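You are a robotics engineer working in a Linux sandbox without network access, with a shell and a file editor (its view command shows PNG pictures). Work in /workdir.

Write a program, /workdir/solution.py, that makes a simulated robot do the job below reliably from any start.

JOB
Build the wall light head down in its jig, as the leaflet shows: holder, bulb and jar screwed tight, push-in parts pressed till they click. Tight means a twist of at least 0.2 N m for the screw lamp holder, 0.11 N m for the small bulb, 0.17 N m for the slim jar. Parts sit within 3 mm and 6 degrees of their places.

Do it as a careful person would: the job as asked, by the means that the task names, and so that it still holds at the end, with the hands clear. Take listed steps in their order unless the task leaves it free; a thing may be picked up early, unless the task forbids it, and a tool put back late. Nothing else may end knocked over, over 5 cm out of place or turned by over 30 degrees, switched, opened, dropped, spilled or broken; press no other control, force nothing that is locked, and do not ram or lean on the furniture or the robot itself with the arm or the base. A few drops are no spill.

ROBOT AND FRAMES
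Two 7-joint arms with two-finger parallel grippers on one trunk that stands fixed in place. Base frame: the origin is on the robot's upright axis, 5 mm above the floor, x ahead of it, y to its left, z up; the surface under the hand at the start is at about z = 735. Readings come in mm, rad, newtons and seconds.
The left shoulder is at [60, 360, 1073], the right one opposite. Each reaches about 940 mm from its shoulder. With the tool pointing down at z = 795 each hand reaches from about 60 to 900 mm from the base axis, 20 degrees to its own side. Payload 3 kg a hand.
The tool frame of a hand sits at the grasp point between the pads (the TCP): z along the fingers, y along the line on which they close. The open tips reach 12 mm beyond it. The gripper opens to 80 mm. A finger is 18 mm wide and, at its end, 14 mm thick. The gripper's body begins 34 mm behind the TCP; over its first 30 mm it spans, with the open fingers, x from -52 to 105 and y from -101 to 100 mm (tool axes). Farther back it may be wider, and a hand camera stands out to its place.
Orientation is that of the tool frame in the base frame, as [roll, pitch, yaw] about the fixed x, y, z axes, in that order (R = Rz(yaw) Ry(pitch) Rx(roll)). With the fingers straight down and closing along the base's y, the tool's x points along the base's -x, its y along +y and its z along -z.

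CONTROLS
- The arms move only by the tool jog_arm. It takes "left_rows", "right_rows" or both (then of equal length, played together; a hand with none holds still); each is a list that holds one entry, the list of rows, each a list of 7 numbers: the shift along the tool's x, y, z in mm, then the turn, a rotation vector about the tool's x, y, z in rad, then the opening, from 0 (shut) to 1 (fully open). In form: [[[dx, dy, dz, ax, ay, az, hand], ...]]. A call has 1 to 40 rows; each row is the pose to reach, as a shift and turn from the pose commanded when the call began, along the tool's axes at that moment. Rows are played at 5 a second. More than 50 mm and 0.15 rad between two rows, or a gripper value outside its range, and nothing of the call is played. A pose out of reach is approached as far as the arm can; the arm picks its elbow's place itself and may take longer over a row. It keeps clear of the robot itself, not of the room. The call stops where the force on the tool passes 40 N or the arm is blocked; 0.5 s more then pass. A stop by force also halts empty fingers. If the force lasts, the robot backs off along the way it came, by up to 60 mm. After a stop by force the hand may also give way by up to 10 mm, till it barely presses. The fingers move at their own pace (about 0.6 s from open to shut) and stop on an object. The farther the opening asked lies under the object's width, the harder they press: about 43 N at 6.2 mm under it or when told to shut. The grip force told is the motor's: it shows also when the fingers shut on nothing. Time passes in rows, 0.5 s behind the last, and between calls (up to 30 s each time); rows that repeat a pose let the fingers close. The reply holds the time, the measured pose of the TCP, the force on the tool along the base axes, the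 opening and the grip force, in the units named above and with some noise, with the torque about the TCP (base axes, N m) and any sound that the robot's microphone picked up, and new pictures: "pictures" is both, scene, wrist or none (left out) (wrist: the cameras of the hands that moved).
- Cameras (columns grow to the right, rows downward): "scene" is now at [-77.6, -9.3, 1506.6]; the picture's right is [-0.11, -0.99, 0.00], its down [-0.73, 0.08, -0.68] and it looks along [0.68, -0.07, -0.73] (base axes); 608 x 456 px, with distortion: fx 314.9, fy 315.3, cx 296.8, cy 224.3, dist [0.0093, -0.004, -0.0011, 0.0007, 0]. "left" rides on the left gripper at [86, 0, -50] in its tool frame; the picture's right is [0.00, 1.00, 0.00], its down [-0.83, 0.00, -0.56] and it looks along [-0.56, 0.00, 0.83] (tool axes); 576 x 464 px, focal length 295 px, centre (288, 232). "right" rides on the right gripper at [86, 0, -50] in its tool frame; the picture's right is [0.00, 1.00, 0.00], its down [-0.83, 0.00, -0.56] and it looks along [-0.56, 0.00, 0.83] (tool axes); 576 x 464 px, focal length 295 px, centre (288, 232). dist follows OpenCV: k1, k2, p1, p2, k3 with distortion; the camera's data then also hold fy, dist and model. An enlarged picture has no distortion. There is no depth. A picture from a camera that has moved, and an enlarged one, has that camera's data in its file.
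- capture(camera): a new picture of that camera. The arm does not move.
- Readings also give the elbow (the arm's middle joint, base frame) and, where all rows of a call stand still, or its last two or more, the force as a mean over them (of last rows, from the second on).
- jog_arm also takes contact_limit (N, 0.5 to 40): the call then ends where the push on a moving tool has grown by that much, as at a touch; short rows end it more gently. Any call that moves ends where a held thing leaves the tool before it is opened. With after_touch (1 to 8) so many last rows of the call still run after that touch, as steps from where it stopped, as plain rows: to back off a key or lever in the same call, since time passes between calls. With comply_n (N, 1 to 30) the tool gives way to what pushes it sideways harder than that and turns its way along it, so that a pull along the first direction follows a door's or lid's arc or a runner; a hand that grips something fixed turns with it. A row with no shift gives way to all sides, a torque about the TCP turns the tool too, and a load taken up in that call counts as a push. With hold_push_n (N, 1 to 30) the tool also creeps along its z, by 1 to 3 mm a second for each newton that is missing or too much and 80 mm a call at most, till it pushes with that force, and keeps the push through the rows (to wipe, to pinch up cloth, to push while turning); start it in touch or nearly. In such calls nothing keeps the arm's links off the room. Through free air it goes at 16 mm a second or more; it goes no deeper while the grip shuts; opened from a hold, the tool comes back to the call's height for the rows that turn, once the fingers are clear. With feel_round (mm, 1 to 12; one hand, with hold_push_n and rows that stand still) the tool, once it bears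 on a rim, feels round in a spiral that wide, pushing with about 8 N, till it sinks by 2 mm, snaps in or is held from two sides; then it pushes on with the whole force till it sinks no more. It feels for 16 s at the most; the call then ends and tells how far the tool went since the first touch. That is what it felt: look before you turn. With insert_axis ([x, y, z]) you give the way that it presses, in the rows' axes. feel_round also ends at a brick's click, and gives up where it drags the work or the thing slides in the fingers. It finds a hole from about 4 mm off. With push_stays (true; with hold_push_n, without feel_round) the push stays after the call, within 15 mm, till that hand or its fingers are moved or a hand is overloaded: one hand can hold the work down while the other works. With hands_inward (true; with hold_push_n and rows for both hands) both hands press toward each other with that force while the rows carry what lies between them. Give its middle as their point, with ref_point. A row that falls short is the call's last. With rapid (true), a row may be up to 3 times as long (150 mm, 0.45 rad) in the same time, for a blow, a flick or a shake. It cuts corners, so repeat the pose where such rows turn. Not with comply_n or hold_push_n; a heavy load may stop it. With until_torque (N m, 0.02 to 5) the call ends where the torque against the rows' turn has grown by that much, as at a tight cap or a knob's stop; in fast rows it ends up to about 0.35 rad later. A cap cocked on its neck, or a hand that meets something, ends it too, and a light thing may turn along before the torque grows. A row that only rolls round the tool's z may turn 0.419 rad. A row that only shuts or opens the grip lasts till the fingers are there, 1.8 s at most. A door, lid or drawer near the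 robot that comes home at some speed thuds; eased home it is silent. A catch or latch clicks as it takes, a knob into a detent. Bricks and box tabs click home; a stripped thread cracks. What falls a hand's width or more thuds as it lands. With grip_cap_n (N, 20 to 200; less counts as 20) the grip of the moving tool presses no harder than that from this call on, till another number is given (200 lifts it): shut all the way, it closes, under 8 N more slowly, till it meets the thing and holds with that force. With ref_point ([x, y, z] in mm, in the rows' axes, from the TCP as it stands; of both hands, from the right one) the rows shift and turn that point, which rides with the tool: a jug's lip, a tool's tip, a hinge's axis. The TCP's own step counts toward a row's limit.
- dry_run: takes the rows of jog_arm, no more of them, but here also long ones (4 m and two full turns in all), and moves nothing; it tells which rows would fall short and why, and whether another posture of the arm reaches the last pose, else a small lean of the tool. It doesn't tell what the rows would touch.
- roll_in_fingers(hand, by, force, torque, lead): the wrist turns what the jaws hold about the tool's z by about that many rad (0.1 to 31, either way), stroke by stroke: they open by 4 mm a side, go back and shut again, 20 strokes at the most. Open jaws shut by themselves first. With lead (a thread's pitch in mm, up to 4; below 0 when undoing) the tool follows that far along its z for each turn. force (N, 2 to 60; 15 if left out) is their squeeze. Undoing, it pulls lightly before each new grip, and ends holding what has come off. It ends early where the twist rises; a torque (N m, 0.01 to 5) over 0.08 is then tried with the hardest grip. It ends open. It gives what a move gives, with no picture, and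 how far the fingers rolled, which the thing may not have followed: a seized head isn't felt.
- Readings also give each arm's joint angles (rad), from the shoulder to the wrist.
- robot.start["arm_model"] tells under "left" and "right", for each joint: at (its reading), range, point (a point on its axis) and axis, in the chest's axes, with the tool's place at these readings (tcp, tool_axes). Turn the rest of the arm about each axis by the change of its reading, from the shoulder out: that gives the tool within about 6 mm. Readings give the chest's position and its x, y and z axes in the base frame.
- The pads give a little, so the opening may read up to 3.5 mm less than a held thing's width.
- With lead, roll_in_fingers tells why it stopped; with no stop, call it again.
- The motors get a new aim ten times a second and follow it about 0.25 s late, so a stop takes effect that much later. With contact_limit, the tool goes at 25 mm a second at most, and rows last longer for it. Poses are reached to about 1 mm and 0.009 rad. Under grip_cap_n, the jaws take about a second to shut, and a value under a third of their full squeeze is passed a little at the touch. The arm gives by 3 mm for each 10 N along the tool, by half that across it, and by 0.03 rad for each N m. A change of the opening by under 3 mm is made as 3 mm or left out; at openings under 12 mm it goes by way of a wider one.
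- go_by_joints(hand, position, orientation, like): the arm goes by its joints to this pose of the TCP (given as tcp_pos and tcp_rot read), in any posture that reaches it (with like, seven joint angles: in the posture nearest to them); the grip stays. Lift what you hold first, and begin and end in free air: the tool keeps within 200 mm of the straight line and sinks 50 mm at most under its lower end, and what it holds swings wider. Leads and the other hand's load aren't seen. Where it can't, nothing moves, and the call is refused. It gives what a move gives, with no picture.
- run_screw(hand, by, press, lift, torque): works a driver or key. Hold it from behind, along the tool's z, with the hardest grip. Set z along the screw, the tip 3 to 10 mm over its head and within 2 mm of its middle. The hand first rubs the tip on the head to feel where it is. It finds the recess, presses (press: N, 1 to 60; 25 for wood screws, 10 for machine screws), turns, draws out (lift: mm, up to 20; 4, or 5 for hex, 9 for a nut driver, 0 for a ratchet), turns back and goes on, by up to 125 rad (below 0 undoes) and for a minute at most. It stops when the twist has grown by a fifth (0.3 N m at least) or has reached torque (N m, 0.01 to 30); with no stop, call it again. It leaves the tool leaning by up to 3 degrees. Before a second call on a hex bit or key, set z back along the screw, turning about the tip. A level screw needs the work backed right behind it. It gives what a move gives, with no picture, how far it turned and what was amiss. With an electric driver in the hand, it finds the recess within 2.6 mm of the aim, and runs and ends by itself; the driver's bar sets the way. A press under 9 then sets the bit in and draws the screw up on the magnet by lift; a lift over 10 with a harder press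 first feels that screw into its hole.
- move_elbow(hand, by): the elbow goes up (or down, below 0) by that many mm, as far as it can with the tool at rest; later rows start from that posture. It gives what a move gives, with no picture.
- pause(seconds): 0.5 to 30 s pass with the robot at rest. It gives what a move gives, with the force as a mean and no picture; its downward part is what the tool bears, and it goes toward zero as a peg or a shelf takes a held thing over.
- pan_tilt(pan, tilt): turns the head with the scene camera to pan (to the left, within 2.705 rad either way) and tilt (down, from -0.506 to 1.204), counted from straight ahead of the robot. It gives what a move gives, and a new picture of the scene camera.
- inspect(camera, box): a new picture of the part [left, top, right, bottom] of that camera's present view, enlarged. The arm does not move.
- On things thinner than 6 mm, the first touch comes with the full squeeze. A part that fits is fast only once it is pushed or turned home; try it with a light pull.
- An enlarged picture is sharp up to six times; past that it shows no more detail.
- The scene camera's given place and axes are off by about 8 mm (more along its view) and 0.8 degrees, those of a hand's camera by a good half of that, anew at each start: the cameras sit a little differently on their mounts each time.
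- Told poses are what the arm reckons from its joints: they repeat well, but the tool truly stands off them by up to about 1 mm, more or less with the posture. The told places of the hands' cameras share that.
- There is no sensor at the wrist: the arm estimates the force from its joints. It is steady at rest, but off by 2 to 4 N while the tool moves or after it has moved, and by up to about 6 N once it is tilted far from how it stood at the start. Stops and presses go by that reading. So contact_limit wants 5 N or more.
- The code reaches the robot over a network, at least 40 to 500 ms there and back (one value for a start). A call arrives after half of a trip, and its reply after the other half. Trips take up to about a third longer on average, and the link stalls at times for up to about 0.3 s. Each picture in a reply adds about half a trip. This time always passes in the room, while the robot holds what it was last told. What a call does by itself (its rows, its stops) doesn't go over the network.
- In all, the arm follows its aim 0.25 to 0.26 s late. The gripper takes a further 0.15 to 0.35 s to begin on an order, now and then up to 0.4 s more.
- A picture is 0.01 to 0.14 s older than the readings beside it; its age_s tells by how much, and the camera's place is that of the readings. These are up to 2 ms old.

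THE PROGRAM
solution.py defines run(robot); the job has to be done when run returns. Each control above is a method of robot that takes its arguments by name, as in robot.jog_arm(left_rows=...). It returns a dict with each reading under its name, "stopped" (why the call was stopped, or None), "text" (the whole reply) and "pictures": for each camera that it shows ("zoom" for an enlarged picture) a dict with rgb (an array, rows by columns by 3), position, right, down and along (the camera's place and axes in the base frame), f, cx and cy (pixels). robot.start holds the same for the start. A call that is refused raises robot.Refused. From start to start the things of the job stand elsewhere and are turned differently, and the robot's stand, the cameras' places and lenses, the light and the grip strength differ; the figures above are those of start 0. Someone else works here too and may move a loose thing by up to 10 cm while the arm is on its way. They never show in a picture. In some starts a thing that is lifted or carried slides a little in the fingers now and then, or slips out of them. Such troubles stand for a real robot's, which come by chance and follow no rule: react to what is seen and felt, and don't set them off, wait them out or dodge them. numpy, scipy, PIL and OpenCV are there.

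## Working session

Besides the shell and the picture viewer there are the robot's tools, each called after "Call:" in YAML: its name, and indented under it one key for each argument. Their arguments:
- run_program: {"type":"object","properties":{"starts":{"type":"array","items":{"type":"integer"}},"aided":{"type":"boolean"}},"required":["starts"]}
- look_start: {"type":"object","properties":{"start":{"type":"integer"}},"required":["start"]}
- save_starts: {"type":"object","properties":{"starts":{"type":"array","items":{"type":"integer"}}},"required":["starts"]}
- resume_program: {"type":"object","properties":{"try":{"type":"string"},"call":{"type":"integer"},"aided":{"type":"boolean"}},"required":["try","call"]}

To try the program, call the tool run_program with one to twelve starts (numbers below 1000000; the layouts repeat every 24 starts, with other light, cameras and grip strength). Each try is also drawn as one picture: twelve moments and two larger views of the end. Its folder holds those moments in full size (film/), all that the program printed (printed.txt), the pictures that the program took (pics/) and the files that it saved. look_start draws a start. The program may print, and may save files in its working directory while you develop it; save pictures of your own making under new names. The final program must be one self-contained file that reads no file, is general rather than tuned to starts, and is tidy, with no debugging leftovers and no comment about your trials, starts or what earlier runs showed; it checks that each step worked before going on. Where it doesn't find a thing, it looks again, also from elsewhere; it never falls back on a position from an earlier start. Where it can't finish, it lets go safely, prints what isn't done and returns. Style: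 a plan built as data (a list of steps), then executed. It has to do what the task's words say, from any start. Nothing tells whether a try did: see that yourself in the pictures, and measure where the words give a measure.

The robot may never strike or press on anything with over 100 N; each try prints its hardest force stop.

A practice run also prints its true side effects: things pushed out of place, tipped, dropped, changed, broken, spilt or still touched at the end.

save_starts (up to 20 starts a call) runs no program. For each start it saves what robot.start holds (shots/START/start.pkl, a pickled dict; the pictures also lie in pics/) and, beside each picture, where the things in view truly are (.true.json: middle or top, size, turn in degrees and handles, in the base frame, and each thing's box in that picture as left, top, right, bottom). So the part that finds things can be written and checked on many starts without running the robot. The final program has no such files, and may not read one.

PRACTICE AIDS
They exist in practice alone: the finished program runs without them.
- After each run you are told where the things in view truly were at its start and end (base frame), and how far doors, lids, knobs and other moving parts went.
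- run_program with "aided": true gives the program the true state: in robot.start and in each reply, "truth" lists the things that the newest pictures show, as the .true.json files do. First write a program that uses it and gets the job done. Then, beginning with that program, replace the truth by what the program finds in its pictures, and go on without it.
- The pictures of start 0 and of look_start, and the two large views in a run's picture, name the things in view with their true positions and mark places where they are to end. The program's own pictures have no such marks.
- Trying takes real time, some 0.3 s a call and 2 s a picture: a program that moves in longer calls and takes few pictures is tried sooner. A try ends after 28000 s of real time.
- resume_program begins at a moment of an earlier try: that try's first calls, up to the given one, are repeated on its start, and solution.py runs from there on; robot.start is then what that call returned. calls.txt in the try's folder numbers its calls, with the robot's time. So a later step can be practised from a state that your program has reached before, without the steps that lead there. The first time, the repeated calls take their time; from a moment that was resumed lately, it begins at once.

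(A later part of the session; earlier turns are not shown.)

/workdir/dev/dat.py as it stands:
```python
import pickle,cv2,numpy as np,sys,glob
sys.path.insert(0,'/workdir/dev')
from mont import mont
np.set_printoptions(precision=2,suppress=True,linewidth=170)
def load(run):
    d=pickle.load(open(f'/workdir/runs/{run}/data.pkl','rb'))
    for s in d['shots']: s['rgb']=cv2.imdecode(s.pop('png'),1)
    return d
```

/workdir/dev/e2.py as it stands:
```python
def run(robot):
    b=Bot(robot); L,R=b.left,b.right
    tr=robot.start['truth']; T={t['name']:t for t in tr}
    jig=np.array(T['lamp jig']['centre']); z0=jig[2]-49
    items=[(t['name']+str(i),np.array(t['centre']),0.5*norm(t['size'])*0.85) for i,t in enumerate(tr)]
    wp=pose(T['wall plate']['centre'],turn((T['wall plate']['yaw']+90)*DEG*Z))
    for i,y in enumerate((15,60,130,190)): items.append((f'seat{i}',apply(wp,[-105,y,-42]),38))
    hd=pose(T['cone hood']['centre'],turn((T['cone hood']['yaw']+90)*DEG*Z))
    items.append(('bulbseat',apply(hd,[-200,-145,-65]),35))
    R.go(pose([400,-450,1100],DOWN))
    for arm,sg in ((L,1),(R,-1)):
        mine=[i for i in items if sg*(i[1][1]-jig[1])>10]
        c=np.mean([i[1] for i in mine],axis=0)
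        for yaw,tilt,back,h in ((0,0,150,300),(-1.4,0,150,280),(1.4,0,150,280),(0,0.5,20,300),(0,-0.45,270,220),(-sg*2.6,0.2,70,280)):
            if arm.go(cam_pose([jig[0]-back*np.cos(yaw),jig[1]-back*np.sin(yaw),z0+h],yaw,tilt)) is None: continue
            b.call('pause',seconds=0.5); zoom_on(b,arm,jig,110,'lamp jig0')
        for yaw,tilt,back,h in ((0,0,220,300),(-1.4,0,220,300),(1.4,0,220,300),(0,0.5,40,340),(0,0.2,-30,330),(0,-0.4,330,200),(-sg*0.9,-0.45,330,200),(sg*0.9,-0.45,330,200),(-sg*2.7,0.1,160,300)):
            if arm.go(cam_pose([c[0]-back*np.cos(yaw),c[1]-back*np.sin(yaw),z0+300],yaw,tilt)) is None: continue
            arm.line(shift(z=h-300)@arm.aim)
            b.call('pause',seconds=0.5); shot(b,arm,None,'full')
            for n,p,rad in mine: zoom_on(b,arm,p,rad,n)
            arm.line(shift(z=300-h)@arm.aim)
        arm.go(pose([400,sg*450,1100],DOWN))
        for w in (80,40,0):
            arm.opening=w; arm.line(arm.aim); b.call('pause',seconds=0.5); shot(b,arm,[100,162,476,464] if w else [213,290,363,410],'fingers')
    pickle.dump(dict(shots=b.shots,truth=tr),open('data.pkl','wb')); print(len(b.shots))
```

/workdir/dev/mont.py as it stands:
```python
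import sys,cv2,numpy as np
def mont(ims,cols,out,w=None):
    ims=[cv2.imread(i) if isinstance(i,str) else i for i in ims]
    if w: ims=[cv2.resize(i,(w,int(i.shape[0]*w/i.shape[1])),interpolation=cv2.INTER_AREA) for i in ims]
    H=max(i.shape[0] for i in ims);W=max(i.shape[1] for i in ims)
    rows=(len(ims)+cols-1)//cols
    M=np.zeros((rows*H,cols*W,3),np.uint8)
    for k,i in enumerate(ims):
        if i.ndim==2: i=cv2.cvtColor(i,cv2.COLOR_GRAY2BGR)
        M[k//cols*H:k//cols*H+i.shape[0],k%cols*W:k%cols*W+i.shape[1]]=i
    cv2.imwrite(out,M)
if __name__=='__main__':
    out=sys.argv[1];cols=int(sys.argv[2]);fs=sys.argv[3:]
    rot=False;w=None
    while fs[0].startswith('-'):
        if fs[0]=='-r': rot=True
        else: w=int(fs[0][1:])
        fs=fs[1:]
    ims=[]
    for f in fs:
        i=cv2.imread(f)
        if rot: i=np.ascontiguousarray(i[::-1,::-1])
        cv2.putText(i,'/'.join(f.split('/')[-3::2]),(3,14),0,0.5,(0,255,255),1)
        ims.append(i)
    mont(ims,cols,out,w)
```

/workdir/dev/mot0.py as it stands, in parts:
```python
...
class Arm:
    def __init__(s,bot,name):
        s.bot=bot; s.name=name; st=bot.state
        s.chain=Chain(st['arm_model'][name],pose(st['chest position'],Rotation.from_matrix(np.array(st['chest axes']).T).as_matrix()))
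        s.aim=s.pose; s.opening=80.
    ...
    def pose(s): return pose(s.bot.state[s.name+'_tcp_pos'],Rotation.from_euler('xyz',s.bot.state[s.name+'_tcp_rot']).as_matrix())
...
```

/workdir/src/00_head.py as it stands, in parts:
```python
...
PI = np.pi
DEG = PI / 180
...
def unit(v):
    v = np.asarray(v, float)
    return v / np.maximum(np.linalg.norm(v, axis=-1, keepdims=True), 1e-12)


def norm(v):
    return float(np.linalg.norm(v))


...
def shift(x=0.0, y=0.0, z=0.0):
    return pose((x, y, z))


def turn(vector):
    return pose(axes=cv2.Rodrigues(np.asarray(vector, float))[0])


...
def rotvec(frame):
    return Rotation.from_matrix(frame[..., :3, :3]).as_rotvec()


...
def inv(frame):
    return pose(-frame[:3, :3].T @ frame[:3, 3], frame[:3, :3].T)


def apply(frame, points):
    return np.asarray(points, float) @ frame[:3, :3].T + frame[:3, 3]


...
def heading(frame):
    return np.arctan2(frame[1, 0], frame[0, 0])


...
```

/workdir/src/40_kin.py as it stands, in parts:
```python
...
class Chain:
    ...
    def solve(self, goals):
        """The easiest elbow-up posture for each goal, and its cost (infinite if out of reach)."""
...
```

View /workdir/v/a.png

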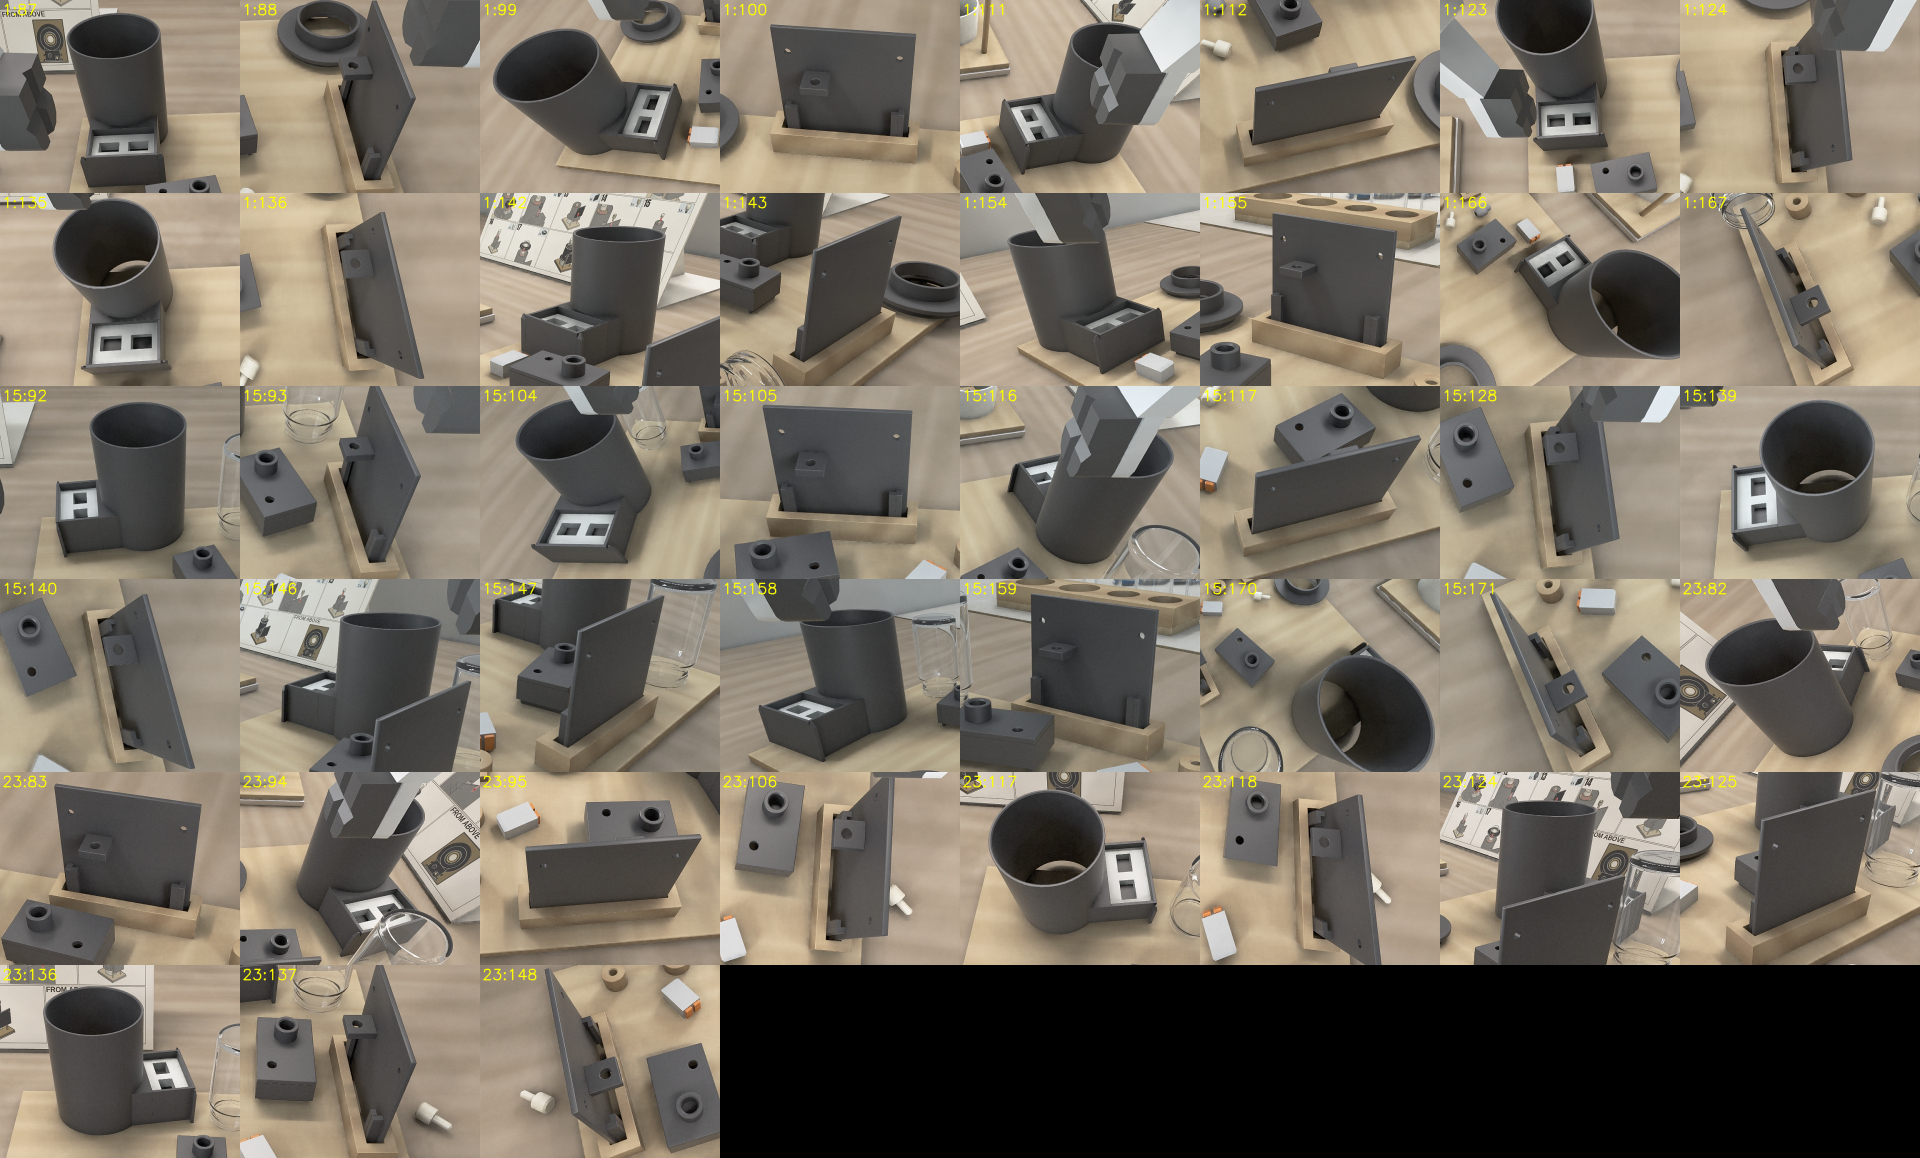

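```bash
cd /workdir; cat > src/10_shape.py <<'E'


# ---------------------------------------------------------------- solid models

WOOD, WHITE, GREY, BLACK, RED, BRASS, ORANGE, STEEL, GLASS = range(9)

Block = namedtuple("Block", "colour x y z")
Lathe = namedtuple("Lathe", "colour profile at", defaults=[(0, 0)])


def tube(colour, inner, outer, low, high, at=(0, 0)):
    return Lathe(colour, [(inner, low), (outer, low), (outer, high), (inner, high)], at)


def fence(colour, x, y, z, wall):
    """Four walls round the opening x by y."""
    wide = (x[0] - wall, x[1] + wall)
    return [Block(colour, wide, (y[0] - wall, y[0]), z), Block(colour, wide, (y[1], y[1] + wall), z),
            Block(colour, (wide[0], x[0]), y, z), Block(colour, (x[1], wide[1]), y, z)]


def spread(low, high, step, least=1):
    count = max(least, int(round(abs(high - low) / step)))
    return low + (high - low) * (np.arange(count) + 0.5) / count


def columns(*parts):
    count = max(len(np.atleast_2d(part)) for part in parts)
    return np.hstack([np.broadcast_to(part, (count, np.shape(part)[-1])) for part in parts])


class Shape:
    """A union of blocks and of solids of revolution (profiles of (r, z), counter-clockwise).

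    marks are circles (x, y, z, r) on upward faces that show although they are no outline.
    """

    def __init__(self, *solids, marks=(), step=2.0):
        self.step = step
        blocks = [solid for solid in solids if isinstance(solid, Block)]
        self.lathes = [solid for solid in solids if isinstance(solid, Lathe)]
        self.boxes = np.array([block[1:] for block in blocks], float).reshape(-1, 3, 2)
        self.cones = np.array([(*lathe.at, *a, *b, lathe.colour) for lathe in self.lathes
                               for a, b in zip(lathe.profile, np.roll(lathe.profile, -1, axis=0))
                               if a[0] + b[0] > 0], float).reshape(-1, 7)
        self.colours = np.array([block.colour for block in blocks] + list(self.cones[:, 6]), int)
        edges = np.vstack([edge for box in self.boxes for edge in self.box_edges(box)]
                          + [edge for lathe in self.lathes for edge in self.rims(lathe)])
        across = 0.05 * (edges[:, 6:9] - edges[:, 9:12])
        free = np.minimum(self.distance(edges[:, :3] + across), self.distance(edges[:, :3] - across)) > 0
        self.edges = np.vstack([edges[free]] + [self.circle((x, y), r, z, (0, 1), (0, -1))
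                                                for x, y, z, r in marks])
        self.low, self.high = edges[:, :3].min(axis=0), edges[:, :3].max(axis=0)
        self.middle = (self.low + self.high) / 2
        self.radius = np.linalg.norm(edges[:, :3] - self.middle, axis=1).max()
        skin = np.vstack(list(self.faces(1.6 * step)))
        self.skin = skin[self.distance(skin[:, :3] + 0.1 * skin[:, 3:6]) > 0]
        self.points = np.vstack([self.skin[:, :3], self.edges[::2, :3]])

    def box_edges(self, box):
        for k, i, j in itertools.product(range(3), (0, 1), (0, 1)):
            along, first, second = np.roll(np.eye(3), -k, axis=0)
            corner = first * box[(k + 1) % 3, i] + second * box[(k + 2) % 3, j]
            points = corner + np.outer(spread(*box[k], self.step), along)
            yield columns(points, along, first * (2 * i - 1), second * (2 * j - 1))

    def circle(self, at, r, z, first, second, step=None):
        angles = spread(0, 2 * PI, (step or self.step) / r, 8)
        out = np.outer(np.cos(angles), X) + np.outer(np.sin(angles), Y)
        return columns(r * out + (*at, z), np.cross(Z, out),
                       first[0] * out + first[1] * Z, second[0] * out + second[1] * Z)

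    def rims(self, lathe):
        profile = np.array(lathe.profile, float)
        normals = unit(np.roll(profile, -1, axis=0) - profile)[:, ::-1] * (1, -1)
        for (r, z), before, after in zip(profile, np.roll(normals, 1, axis=0), normals):
            if r > 0 and before[0] * after[1] > before[1] * after[0]:
                yield self.circle(lathe.at, r, z, before, after)

    def faces(self, step):
        """Points of the surface, with normal and colour."""
        for (box, colour), k, i in itertools.product(zip(self.boxes, self.colours), range(3), (0, 1)):
            ticks = [[box[k, i]] if n == k else spread(*box[n], step) for n in range(3)]
            yield columns(list(itertools.product(*ticks)), np.eye(3)[k] * (2 * i - 1), [colour])
        for x, y, r0, z0, r1, z1, colour in self.cones:
            normal = unit((z1 - z0, r0 - r1))
            for share in spread(0, 1, step / np.hypot(r1 - r0, z1 - z0)):
                ring = self.circle((x, y), r0 + share * (r1 - r0), z0 + share * (z1 - z0), normal, normal, step)
                yield columns(ring[:, :3], ring[:, 6:9], [colour])

    def outline(self, eye):
        """Points where the surface turns away from the eye, with tangent and outward direction."""
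        sight = eye - self.edges[:, :3]
        edges = self.edges[(sight * self.edges[:, 6:9]).sum(axis=1) * (sight * self.edges[:, 9:]).sum(axis=1) < 0]
        found = [np.hstack([edges[:, :6], edges[:, 6:9] + 0.99 * edges[:, 9:]])]
        for x, y, r0, z0, r1, z1, _ in self.cones[self.cones[:, 5] > self.cones[:, 3] + 1.2]:
            cos = (r0 + (eye[2] - z0) * (r1 - r0) / (z1 - z0)) / max(np.hypot(eye[0] - x, eye[1] - y), 1e-6)
            if abs(cos) < 1:
                shares = spread(0, 1, self.step / np.hypot(r1 - r0, z1 - z0))
                for angle in np.arctan2(eye[1] - y, eye[0] - x) + np.arccos(cos) * np.array([1, -1]):
                    out = np.array([np.cos(angle), np.sin(angle), 0])
                    run = (r1 - r0) * out + (z1 - z0) * Z
                    side = np.empty((len(shares), 9))
                    side[:, :3] = r0 * out + (x, y, z0) + np.outer(shares, run)
                    side[:, 3:6], side[:, 6:] = run / norm(run), out
                    found.append(side)
        found = np.vstack(found)
        return found[:, :3], found[:, 3:6], unit(found[:, 6:])

    def hit(self, eye, rays):
        """Where each ray first meets the shape, in lengths of the ray, and the colour there."""
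        depths = []
        with np.errstate(divide="ignore", invalid="ignore"):
            if len(self.boxes):
                near, far = -np.inf, np.inf
                for k in range(3):
                    a, b = (np.outer(1 / rays[:, k], self.boxes[:, k, i] - eye[k]) for i in (0, 1))
                    near, far = np.maximum(near, np.minimum(a, b)), np.minimum(far, np.maximum(a, b))
                depths.append(np.where((near < far) & (near > 0), near, np.inf))
            if len(self.cones):
                x, y, r0, z0, r1, z1, _ = self.cones.T
                rise = np.where(z1 == z0, 0.01, z1 - z0)
                slope = (r1 - r0) / rise
                ox, oy, r = eye[0] - x, eye[1] - y, r0 + slope * (eye[2] - z0)
                dx, dy, dz = rays.T[:, :, None]
                a = dx * dx + dy * dy - (slope * dz) ** 2
                b = ox * dx + oy * dy - r * slope * dz
                root = np.sqrt(b * b - a * (ox * ox + oy * oy - r * r))
                both = np.stack([-b - root, root - b]) / a
                share = (eye[2] - z0 + both * dz) / rise
                depths.append(np.where((share >= 0) & (share <= 1) & (both > 0), both, np.inf).min(axis=0))
        depths = np.hstack(depths)
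        return depths.min(axis=1), self.colours[depths.argmin(axis=1)]

    def distance(self, points):
        """Distance of points from the surface, negative inside."""
        least = np.full(len(points), np.inf)
        for box in self.boxes:
            over = np.maximum(box[:, 0] - points, points - box[:, 1])
            outside = np.maximum(over, 0)
            least = np.minimum(least, np.sqrt(np.einsum("ij,ij->i", outside, outside))
                               + np.minimum(over.max(axis=1), 0))
        for lathe in self.lathes:
            start = np.array(lathe.profile, float)
            dr, dz = (np.roll(start, -1, axis=0) - start).T
            r = np.hypot(points[:, 0] - lathe.at[0], points[:, 1] - lathe.at[1])[:, None] - start[:, 0]
            z = points[:, 2:] - start[:, 1]
            share = np.clip((r * dr + z * dz) / (dr * dr + dz * dz), 0, 1)
            away = np.hypot(r - share * dr, z - share * dz)[:, 2 * start[:, 0] + dr > 0].min(axis=1)
            crossings = ((z >= 0) != (z >= dz)) & ((z * dr - r * dz) * dz > 0)
            least = np.minimum(least, np.where(crossings.sum(axis=1) % 2, -away, away))
        return least


class Thing:
    """A shape with a place: in the base frame, or in the tool frame of the hand that holds it."""

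    def __init__(self, name, shape, place=None, hand=None):
        self.name, self.shape, self.place, self.hand = name, shape, place, hand

    def at(self, tools):
        return tools[self.hand] @ self.place if self.hand else self.place

    @property
    def middle(self):
        return apply(self.place, self.shape.middle)
E
cat > src/30_fit.py <<'E'


# ---------------------------------------------------------------- fitting models to pictures

class Offset:
    """A small correction of a camera's pose."""

    def __init__(self):
        self.place = np.eye(4)


class View:
    """One picture, with the camera's pose and the state of both hands when it was taken."""

    def __init__(self, picture, mount, slack, tools, hands):
        self.rgb = np.ascontiguousarray(picture["rgb"], dtype=np.uint8)
        axes = np.array([picture["right"], picture["down"], picture["along"]]).T
        self.told = pose(picture["position"], Rotation.from_matrix(axes).as_matrix())
        self.f, self.centre = picture["f"], np.array([picture["cx"], picture["cy"]]) - 0.5
        self.size = np.array(self.rgb.shape[1::-1])
        self.mount, self.slack, self.tools, self.hands = mount, slack, tools, hands
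        self.blurred = {}

    @property
    def camera(self):
        return self.told @ self.mount.place @ self.slack.place

    def pixels(self, local):
        return self.f * local[..., :2] / np.maximum(local[..., 2:], 1) + self.centre

    def project(self, points):
        return self.pixels(apply(inv(self.camera), points))

    def inside(self, pixels, margin=3):
        return ((pixels > margin) & (pixels < self.size - 1 - margin)).all(axis=-1)

    def on_level(self, pixels, height):
        """Where the rays through pixels meet a level plane."""
        flat = (np.asarray(pixels, float) - self.centre) / self.f
        camera = self.camera
        rays = flat @ camera[:3, :2].T + camera[:3, 2]
        return camera[:3, 3] + rays * (height - camera[2, 3]) / np.minimum(rays[..., 2:], -0.05)

    def smooth(self, scale):
        if scale not in self.blurred:
            self.blurred[scale] = cv2.GaussianBlur(self.rgb, (0, 0), 0.7 * scale)
        return self.blurred[scale]

    def sees(self, points, things):
        """Which points no thing and no hand hides."""
        eye = self.camera[:3, 3]
        rays = points - eye
        length = np.linalg.norm(rays, axis=1)
        free = np.ones(len(points), bool)
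        for thing in [*things, *self.hands]:
            place = thing.at(self.tools)
            middle = apply(place, thing.shape.middle) - eye
            along = np.clip(rays @ middle / length, 0, length)
            near = free & (middle @ middle - 2 * along * (rays @ middle) / length + along ** 2
                           < thing.shape.radius ** 2)
            if near.any():
                depth, colour = thing.shape.hit(apply(inv(place), eye), rays[near] @ place[:3, :3])
                free[near] = ((1 - depth) * length[near] < 0.8) | (colour == GLASS)
        return free

    def contour(self, thing, others, most):
        """Visible outline points of a thing, in its own frame, and their normals in the picture."""
        place = thing.at(self.tools)
        local = inv(self.camera) @ place
        points, tangents, outward = thing.shape.outline(inv(local)[:3, 3])
        pixels = self.pixels(apply(local, points))
        run = self.pixels(apply(local, points + tangents)) - pixels
        long = np.linalg.norm(run, axis=1) * apply(local, points)[:, 2] / self.f > 0.25
        keep = np.flatnonzero(self.inside(pixels) & long)
        keep = keep[np.linspace(0, len(keep) - 1, min(len(keep), 2 * most)).astype(int)]
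        keep = keep[self.sees(apply(place, points[keep] + 0.15 * outward[keep]), [thing, *others])]
        return points[keep], unit(run[keep, ::-1] * (1, -1))

    def edges(self, pixels, normals, reach):
        """For each outline pixel, how far along its normal the picture's edge lies, and how clear it is."""
        scale = 1 if reach < 9 else 2 if reach < 20 else 4
        steps = np.arange(-int(reach / scale) - 4, int(reach / scale) + 5) * scale
        line = pixels[:, None] + steps[:, None] * normals[:, None]
        aside = 2 * scale * (normals[:, ::-1] * (1, -1))[:, None]
        left, middle, right = (cv2.remap(self.smooth(scale), (line + k * aside).astype(np.float32), None,
                                         cv2.INTER_LINEAR, borderMode=cv2.BORDER_REPLICATE).astype(np.float32)
                               for k in (-1, 0, 1))
        profile = (left + middle + right) / 3
        slope = np.linalg.norm(profile[:, 2:] - profile[:, :-2], axis=2)
        askew = np.linalg.norm(right - left, axis=2)[:, 2:-2] / 2
        before, here, after = slope[:, :-2], slope[:, 1:-1], slope[:, 2:]
        contrast = np.maximum(here - askew - np.percentile(slope, 20, axis=1, keepdims=True), 0)
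        contrast /= 40 + profile[:, 2:-2].mean(axis=2)
        clear = contrast ** 2 / (contrast ** 2 + 0.05 ** 2) * (here >= before) * (here > after)
        merit = clear * contrast ** 0.3 * np.exp(-(steps[2:-2] / reach) ** 2)
        best = np.arange(len(pixels)), merit.argmax(axis=1)
        bend = np.minimum(before[best] + after[best] - 2 * here[best], -1e-3)
        return steps[2:-2][best[1]] + scale * np.clip((before[best] - after[best]) / (2 * bend), -1, 1), clear[best]


Match = namedtuple("Match", "view thing points normals found clear grain")


def match(view, thing, others, reach, most=120):
    """Pairs the outline of a thing with the edges of a picture up to reach mm away."""
    points, normals = view.contour(thing, [other for other in others if other is not thing], most)
    if len(points) < 6:
        return None
    local = apply(inv(view.camera) @ thing.at(view.tools), points)
    grain = np.median(local[:, 2]) / view.f
    pixels = view.pixels(local)
    offsets, clear = view.edges(pixels, normals, float(np.clip(reach / grain, 2.5, 60)))
    return Match(view, thing, points, normals, (pixels * normals).sum(axis=1) + offsets, clear, grain)


def misses(pair):
    local = apply(inv(pair.view.camera) @ pair.thing.at(pair.view.tools), pair.points)
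    return (pair.view.pixels(local) * pair.normals).sum(axis=1) - pair.found, local


def leeway(place, angle, height=None, lean=None):
    """How far a pose may be off: along x and y, about z, along z, and about x and y."""
    height, lean = place if height is None else height, angle if lean is None else lean
    return np.array([place, place, height, lean, lean, angle], float)


SLACK = leeway(0.25, 0.0008)


def fit(views, things, free, others=(), reaches=(4, 2, 1, 0.5), most=120):
    """Moves things and camera offsets till the outlines lie on the pictures' edges.

    free maps each of them to its leeway. Returns the share of each thing's outline that was found.
    """
    index = {item: 6 * k for k, item in enumerate(free)}
    pivot = {item: pose(item.shape.middle if isinstance(item, Thing) else (0, 0, 0)) for item in free}
    start = {item: item.place @ pivot[item] for item in free}
    stiff = np.concatenate([np.zeros(0), *free.values()]) ** -2.0
    pairs = []
    for reach in reaches:
        pairs = [match(view, thing, [*things, *others], reach, most) for view in views for thing in things]
        pairs = [pair for pair in pairs if pair]
        for width in (0.6, 0.35, 0.2) if free else ():
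            moved = [inv(start[item]) @ item.place @ pivot[item] for item in free]
            normal = np.diag(stiff)
            pull = stiff * np.concatenate([(*way[:3, 3], *rotvec(way)) for way in moved])
            for pair in pairs:
                miss, local = misses(pair)
                view = pair.view
                push = np.column_stack([pair.normals, -(pair.normals * local[:, :2]).sum(axis=1) / local[:, 2]])
                push *= view.f / local[:, 2:]
                jacobian = np.zeros((len(miss), len(stiff)))
                for item in (view.mount, view.slack):
                    if item in index:
                        jacobian[:, index[item]:index[item] + 6] = -np.hstack([push, np.cross(local, push)])
                if pair.thing in index:
                    own = push @ (inv(view.camera) @ pair.thing.at(view.tools))[:3, :3]
                    k = index[pair.thing]
                    jacobian[:, k:k + 6] = np.hstack([own, np.cross(pair.points - pair.thing.shape.middle, own)])
                sigma = max(0.6, width * reach / pair.grain)
                weight = pair.clear / (1 + (miss / sigma) ** 2 / 2) ** 2 / (1.5 + 0.5 * sigma) ** 2
                normal += jacobian.T @ (jacobian * weight[:, None])
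                pull += jacobian.T @ (weight * miss)
            step = -np.linalg.solve(normal, pull)
            for item, k in index.items():
                item.place = item.place @ pivot[item] @ pose(step[k:k + 3], turn(step[k + 3:k + 6])) @ inv(pivot[item])
    shares = []
    for thing in things:
        found = [pair.clear / (1 + (misses(pair)[0] / max(1.0, 0.3 / pair.grain)) ** 4)
                 for pair in pairs if pair.thing is thing]
        shares.append(sum(part.sum() for part in found) / max(sum(map(len, found)), 20))
    return shares
E
cat > src/20_parts.py <<'E'


# ---------------------------------------------------------------- the kit, each part as it stands in the jig

JIG = Shape(Block(STEEL, (-70, 110), (-70, 70), (0, 8)), Block(WOOD, (-68, 108), (-68, 68), (8, 16)),
            tube(WHITE, 42, 45, 16, 56), *fence(WOOD, (-7.5, 7.5), (-7.5, 7.5), (16, 36), 8),
            tube(WOOD, 0, 4, 16, 96, (66, 42)), tube(WOOD, 0, 4, 16, 96, (66, -42)), step=4)
E
cat > dev/lab.py <<'E'
import os
os.environ['OPENBLAS_NUM_THREADS']='1'
exec(open('/workdir/dev/dat.py').read())
import time
for f in sorted(glob.glob('/workdir/src/[0-4]*.py')): exec(compile(open(f).read(),f,'exec'))
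FING=Shape(Block(BLACK,(-10,10),(-1,15),(-7,13)),Block(WHITE,(-11,11),(6,27),(-36,-6)))
def views_of(d):
    mounts={h:Offset() for h in('left','right')}; slacks={}; out=[]
    for i,s in enumerate(d['shots']):
        key=(s['hand'],tuple(np.round(s['position']/8)))
        key=next((k for k in slacks if k[0]==s['hand'] and norm(np.array(k[1])-s['position'])<2),(s['hand'],tuple(s['position'])))
        hands=[Thing('f',FING,turn(a*Z)@shift(y=s['width']/2),s['hand']) for a in(0,PI)]
        v=View(s,mounts[s['hand']],slacks.setdefault(key,Offset()),{s['hand']:s['tool']},hands); v.tag=s['tag']; v.hand=s['hand']; v.i=i; out.append(v)
    return out,mounts
def overlay(v,things,others=(),gamma=0.75,up=1,crop=None):
    im=(255*(v.rgb[...,::-1]/255)**gamma).astype('uint8')
    if up!=1: im=cv2.resize(im,None,fx=up,fy=up,interpolation=cv2.INTER_CUBIC)
    im=np.ascontiguousarray(im); allp=[]
    for t in things:
        p,n=v.contour(t,[o for o in [*things,*others] if o is not t],2000)
        for q in v.project(apply(t.at(v.tools),p)):
            q=(q+0.5)*up-0.5; allp.append(q); cv2.circle(im,(int(q[0]*16),int(q[1]*16)),10,(0,255,0),-1,cv2.LINE_AA,4)
    if crop and allp:
        a=np.array(allp); c=(a.min(0)+a.max(0))/2; h=(a.max(0)-a.min(0)).max()*0.6
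        s=crop/(2*h); im=cv2.warpAffine(im,np.array([[s,0,crop/2-s*c[0]],[0,s,crop/2-s*c[1]]]),(crop,crop))
    im=np.ascontiguousarray(im[::-1,::-1]); cv2.putText(im,str(getattr(v,'i','')),(3,18),0,0.6,(0,255,255),2)
    return im
def slacks(views): return {v.slack:SLACK for v in views}
def edge_report(views,thing,others=(),reach=1.5,minn=12):
    """per circle / line: least-squares shift of the edge"""
    groups={}; sh=thing.shape
    for v in views:
        m=match(v,thing,others,reach,3000)
        if not m: continue
        miss,local=misses(m)
        push=np.column_stack([m.normals,-(m.normals*local[:,:2]).sum(1)/local[:,2]])*v.f/local[:,2:]
        own=push@(inv(v.camera)@thing.at(v.tools))[:3,:3]; k=np.linalg.norm(own,axis=1); own/=k[:,None]; miss=miss/k
        for p,g,e,c in zip(m.points,own,miss,m.clear):
            if c<0.4: continue
            key=None
            for x,y,r0,z0,r1,z1,_ in sh.cones:
                r=np.hypot(p[0]-x,p[1]-y); o=unit([p[0]-x,p[1]-y,0])
                if abs(r-r0)+abs(p[2]-z0)<1e-4: key=f'rim@{x:g},{y:g} r{r0:g} z{z0:g}'; row=[g@o,g[2],g[0]*(x!=0),g[1]*(x!=0)]; break
                if z1>p[2]>z0 and abs(r-r0-(r1-r0)*(p[2]-z0)/(z1-z0))<1e-4: key=f'side@{x:g},{y:g} r{r0:g} z{z0:g}'; row=[g@o,0,g[0]*(x!=0),g[1]*(x!=0)]
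            if key is None:
                j=np.abs(sh.edges[:,:3]-p).sum(1).argmin(); t=sh.edges[j,3:6]
                if abs(t).max()<0.9999: key='mark'; row=[g@np.cross(t,Z),0,g[0],g[1]]
                else: key='line '+','.join('*' if abs(a)>0.5 else f'{b:g}' for a,b in zip(t,p)); row=[*(g*(1-abs(t))),0]
            groups.setdefault(key,[]).append((*row,-e))
    out=[]
    for k,g in sorted(groups.items()):
        g=np.array(g)
        if len(g)<minn: continue
        A,b=g[:,:4],g[:,4]; w=np.ones(len(b))
        for it in range(12):
            x=np.linalg.solve(A.T@(A*w[:,None])+0.01*w.sum()*np.eye(4),A.T@(w*b)); w=1/(1+((A@x-b)/0.15)**2)
        out.append(f"{k} n{len(g)}: {' '.join(f'{a:.2f}' for a in (x[:3] if k[0]=='l' else x if abs(x[2:]).sum() else x[:2]))} e{np.median(abs(A@x-b)):.2f}")
    print(thing.name,' | '.join(out))
def true_place(t,shape,mid=None):
    R=turn(t['yaw']*DEG*Z); return pose(t['centre'],R)@pose(-np.array(shape.middle if mid is None else mid))
E
cat > dev/m1.py <<'E'
exec(open('/workdir/dev/lab.py').read())
d=load('009_start1'); V,M=views_of(d)
jig=Thing('jig',JIG,true_place(d['truth'][0],JIG,(20,0,49)))
vs=[v for v in V if v.tag=='lamp jig0']
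t=time.time()
print(fit(vs,[jig],{jig:leeway(5,0.05,5,0.002),**{m:leeway(4,0.01) for m in M.values()}},reaches=(12,8,6,4,3,2)),time.time()-t)
print(fit(vs,[jig],{jig:leeway(5,0.05,5,0.002),**{m:leeway(4,0.01) for m in M.values()},**slacks(vs)},reaches=(3,2,1)))
for m in M.values(): print(m.place[:3,3],rotvec(m.place)/DEG)
print(apply(jig.place,(20,0,49)),heading(jig.place)/DEG)
edge_report(vs,jig,reach=3)
mont([overlay(v,[jig]) for v in vs[:6]],3,'v/a.png')
E
python3 dev/m1.py
```

```text
[np.float64(0.4039612207885802)] 0.16232752799987793
[np.float64(0.4621030093303581)]
[ 2.71 -0.38  4.65] [-0.03 -0.43  0.49]
[ 2.08  2.33 -8.27] [-0.14 -0.23  0.13]
[568.7  -39.4  798.38] -88.34381947054911
jig line *,-15.5,36 n12: 0.00 -0.03 -0.07 e0.07 | line *,-68,16 n341: 0.00 -0.50 -0.80 e0.19 | line *,-7.5,36 n20: 0.00 0.15 -1.96 e0.17 | line *,-70,0 n180: 0.00 0.00 0.04 e0.07 | line *,-70,8 n267: 0.00 0.02 -0.15 e0.12 | line *,15.5,36 n66: 0.00 0.58 -1.78 e0.14 | line *,68,16 n382: 0.00 0.16 -0.30 e0.12 | line *,70,8 n92: 0.00 -0.09 -0.02 e0.13 | line -68,*,16 n304: -0.02 0.00 -0.06 e0.05 | line -7.5,*,36 n12: 0.30 0.00 -0.36 e0.07 | line -70,*,0 n62: 1.52 0.00 0.32 e0.12 | line -70,*,8 n39: 0.08 0.00 -0.10 e0.03 | line 108,*,16 n318: 0.02 0.00 -0.09 e0.07 | line 110,*,0 n55: -1.91 0.00 0.36 e0.03 | line 110,*,8 n40: -0.49 0.00 0.13 e0.04 | line 15.5,*,36 n33: 1.68 0.00 -0.62 e0.16 | rim@0,0 r42 z56 n135: 0.63 1.46 e1.44 | rim@0,0 r45 z56 n291: 0.04 -0.07 e1.51 | rim@66,-42 r4 z96 n16: -0.07 0.25 0.19 0.75 e1.14 | rim@66,42 r4 z96 n18: -0.25 0.20 0.04 -1.45 e0.84 | side@0,0 r45 z16 n86: 0.27 0.00 e1.64 | side@66,-42 r4 z16 n280: 0.03 0.00 0.67 1.46 e1.06 | side@66,42 r4 z16 n217: -0.43 0.00 1.22 0.16 e1.49
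```

View /workdir/v/a.png

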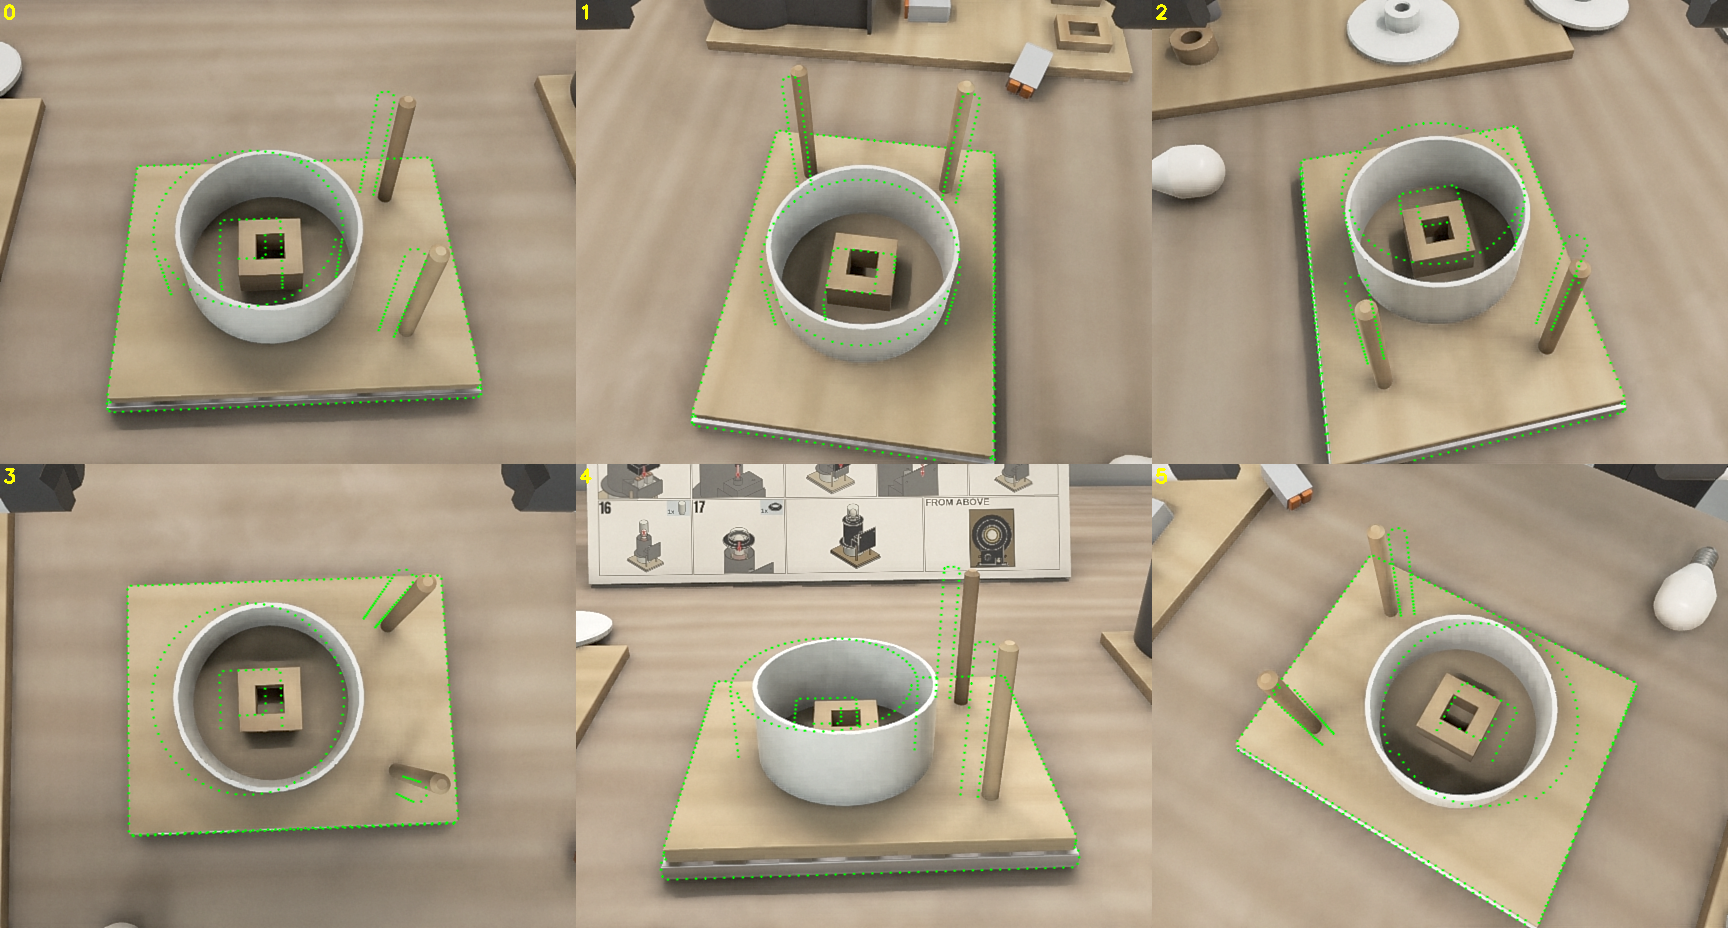

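```bash
cd /workdir; python3 - <<'E'
import re
s=open('src/10_shape.py').read()
s=s.replace('''        across = 0.05 * (edges[:, 6:9] - edges[:, 9:12])
        free = np.minimum(self.distance(edges[:, :3] + across), self.distance(edges[:, :3] - across)) > 0
''','''        first, second, both = (self.distance(edges[:, :3] + a * edges[:, 6:9] + b * edges[:, 9:]) > 0
                               for a, b in ((0.05, -0.05), (-0.05, 0.05), (0.05, 0.05)))
        free = np.where(both, first & second, first | second)
''')
s=s.replace('((0.05, -0.05), (-0.05, 0.05), (0.05, 0.05))','((0.05, -0.04), (-0.04, 0.05), (0.05, 0.05))')
open('src/10_shape.py','w').write(s)
E
cat > src/20_parts.py <<'E'


# ---------------------------------------------------------------- the kit, each part as it stands in the jig

POST = [(0, 16), (4, 16), (4, 96), (2, 98), (0, 98)]
JIG = Shape(Block(STEEL, (-80, 100), (-70, 70), (0, 8)), Block(WOOD, (-78, 98), (-68, 68), (8, 16)),
            tube(WHITE, 41, 43.5, 16, 56), *fence(WOOD, (-7.5, 7.5), (-7.5, 7.5), (16, 34), 8),
            Lathe(WOOD, POST, (67, 39.5)), Lathe(WOOD, POST, (67, -39.5)), step=4)
E
cat > dev/m1.py <<'E'
exec(open('/workdir/dev/lab.py').read())
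cal={}
for r in (1,15,23):
    d=load(f'009_start{r}'); V,M=views_of(d)
    jig=Thing('jig',JIG,true_place(d['truth'][0],JIG,(10,0,49)))
    vs=[v for v in V if v.tag=='lamp jig0']
    fit(vs,[jig],{jig:leeway(5,0.05,5,0.002),**{m:leeway(4,0.01) for m in M.values()}},reaches=(12,8,6,4,3,2))
    print(fit(vs,[jig],{jig:leeway(5,0.05,5,0.0002),**{m:leeway(40,0.01) for m in M.values()},**slacks(vs)},reaches=(3,2,1,0.5),most=400))
    for m in M.values(): print(m.place[:3,3],rotvec(m.place)/DEG)
    print(apply(jig.place,(10,0,49)),heading(jig.place)/DEG,d['truth'][0]['centre'], np.std([v.slack.place[:3,3] for v in vs],axis=0),1000*np.std([rotvec(v.slack.place) for v in vs],axis=0))
    if r!=23: edge_report(vs,jig,reach=1.5,minn=30)
    cal[r]={h:m.place for h,m in M.items()}
pickle.dump(cal,open('dev/cal.pkl','wb'))
ims=[]
for tag in ('small bulb','slim jar','trim collar','screw lamp','bracket cover','cone hood'):
  l=[]
  for r in (15,1,23):
    d=load(f'009_start{r}')
    c=[(abs(unit(np.array([t['centre'] for t in d['truth'] if t['name'].startswith(tag)][0])-s['position'])[2]),i) for i,s in enumerate(d['shots']) if s['tag'].startswith(tag)]
    for _,i in sorted(c)[:2]:
        im=np.ascontiguousarray(d['shots'][i]['rgb'][::-1,::-1,::-1]); im=(255*(im/255)**0.7).astype('uint8'); cv2.putText(im,f'{r}:{i}',(5,35),0,1.2,(0,255,255),2); l.append(im)
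  ims+=l[:6]
mont(ims,6,'v/a.png',w=320)
E
python3 dev/m1.py
```

```text
[np.float64(0.5774898049149692)]
[-0.02  0.89  4.99] [0.22 0.12 0.15]
[-1.15  4.37 -7.72] [ 0.23  0.39 -0.24]
[568.74 -38.66 797.97] -87.70016994387565 [569.0, -39.0, 796.0] [0.09 0.13 0.1 ] [0.41 0.29 0.26]
jig line *,-15.5,16 n57: 0.00 -0.11 0.10 e0.23 | line *,-68,16 n340: 0.00 -0.50 -0.67 e0.18 | line *,-68,8 n170: 0.00 0.05 0.34 e0.19 | line *,-7.5,34 n40: 0.00 0.41 0.03 e0.09 | line *,-70,0 n179: 0.00 -0.04 0.35 e0.13 | line *,-70,8 n266: 0.00 -0.02 -0.14 e0.12 | line *,15.5,34 n80: 0.00 0.85 -0.03 e0.12 | line *,68,16 n418: 0.00 0.10 -0.12 e0.13 | line *,70,8 n92: 0.00 -0.13 0.06 e0.09 | line -15.5,*,34 n68: 0.01 0.00 1.07 e0.08 | line -78,*,16 n333: 0.09 0.00 0.05 e0.08 | line -78,*,8 n68: 0.72 0.00 0.15 e0.05 | line -80,*,0 n40: -1.47 0.00 -0.29 e0.14 | line -80,*,8 n40: 0.12 0.00 -0.09 e0.03 | line 100,*,0 n55: -1.76 0.00 0.36 e0.04 | line 100,*,8 n40: -0.29 0.00 0.17 e0.08 | line 15.5,*,34 n68: 0.96 0.00 0.64 e0.08 | line 98,*,16 n313: 0.17 0.00 -0.10 e0.07 | line 98,*,8 n62: -0.01 0.00 -0.00 e0.02 | rim@0,0 r41 z16 n372: 1.53 0.39 e0.17 | rim@0,0 r41 z56 n248: 0.79 0.16 e0.28 | rim@0,0 r43.5 z16 n218: 0.82 0.22 e0.18 | rim@0,0 r43.5 z56 n554: -0.28 -0.42 e0.37 | rim@67,-39.5 r4 z16 n46: -0.23 0.10 -0.52 -0.61 e0.12 | rim@67,-39.5 r4 z96 n37: -0.05 -0.21 -0.22 0.25 e0.21 | rim@67,39.5 r4 z16 n47: -0.27 -0.01 -0.32 0.31 e0.11 | rim@67,39.5 r4 z96 n37: -0.16 -0.62 -0.09 -0.08 e0.28 | side@0,0 r43.5 z16 n160: 0.77 0.00 e0.25 | side@67,-39.5 r4 z16 n432: 0.01 0.00 -0.19 -0.53 e0.17 | side@67,39.5 r4 z16 n434: -0.04 0.00 -0.21 0.21 e0.13
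[np.float64(0.5595142714359064)]
[ 1.08 -2.63  1.04] [ 0.22  0.18 -0.69]
[-1.76  1.92  1.56] [ 0.15  0.39 -0.13]
[620.49 -11.93 788.5 ] 93.68224658679927 [621.0, -12.0, 787.0] [0.08 0.1  0.08] [0.32 0.32 0.14]
jig line *,-15.5,34 n80: 0.00 -0.67 0.14 e0.09 | line *,-68,16 n413: 0.00 -0.09 -0.24 e0.10 | line *,-70,8 n91: 0.00 0.12 -0.06 e0.06 | line *,15.5,16 n51: 0.00 -0.03 -0.14 e0.17 | line *,68,16 n345: 0.00 0.43 -0.38 e0.16 | line *,68,8 n155: 0.00 -0.06 0.19 e0.30 | line *,7.5,34 n40: 0.00 -0.35 0.13 e0.08 | line *,70,0 n179: 0.00 0.05 0.49 e0.16 | line *,70,8 n267: 0.00 -0.01 -0.10 e0.09 | line -15.5,*,34 n68: 0.03 0.00 0.99 e0.10 | line -78,*,16 n326: 0.12 0.00 0.07 e0.12 | line -78,*,8 n62: 0.54 0.00 0.16 e0.27 | line -80,*,8 n37: 0.22 0.00 0.05 e0.04 | line 100,*,0 n54: -1.78 0.00 0.36 e0.13 | line 100,*,8 n39: -0.06 0.00 -0.06 e0.05 | line 15.5,*,16 n40: 0.58 0.00 0.83 e0.09 | line 15.5,*,34 n40: 0.79 0.00 0.93 e0.11 | line 7.5,*,34 n36: 0.29 0.00 0.86 e0.11 | line 98,*,16 n323: 0.22 0.00 -0.22 e0.09 | line 98,*,8 n68: -0.04 0.00 -0.02 e0.03 | rim@0,0 r41 z16 n373: 1.49 0.46 e0.19 | rim@0,0 r41 z56 n250: 0.89 0.12 e0.32 | rim@0,0 r43.5 z16 n216: 0.89 0.27 e0.19 | rim@0,0 r43.5 z56 n554: -0.36 -0.38 e0.33 | rim@67,-39.5 r4 z16 n41: -0.25 -0.21 -0.54 -0.38 e0.18 | rim@67,-39.5 r4 z96 n37: -0.40 -0.77 -0.20 -0.14 e0.34 | rim@67,39.5 r4 z16 n44: -0.30 0.04 -0.62 0.51 e0.12 | rim@67,39.5 r4 z96 n33: -0.29 -1.14 0.17 -0.19 e0.24 | side@0,0 r43.5 z16 n166: 0.96 0.00 e0.21 | side@67,-39.5 r4 z16 n422: -0.05 0.00 -0.20 -0.28 e0.17 | side@67,39.5 r4 z16 n425: -0.08 0.00 -0.13 0.13 e0.18
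[np.float64(0.5406105318171543)]
[ 2.27  3.91 -0.29] [0.77 0.22 0.24]
[0.46 3.24 0.91] [ 0.5   0.26 -0.13]
[548.7  -83.15 799.41] 167.1035477322957 [549.0, -83.0, 798.0] [0.1  0.11 0.08] [0.37 0.32 0.09]
```

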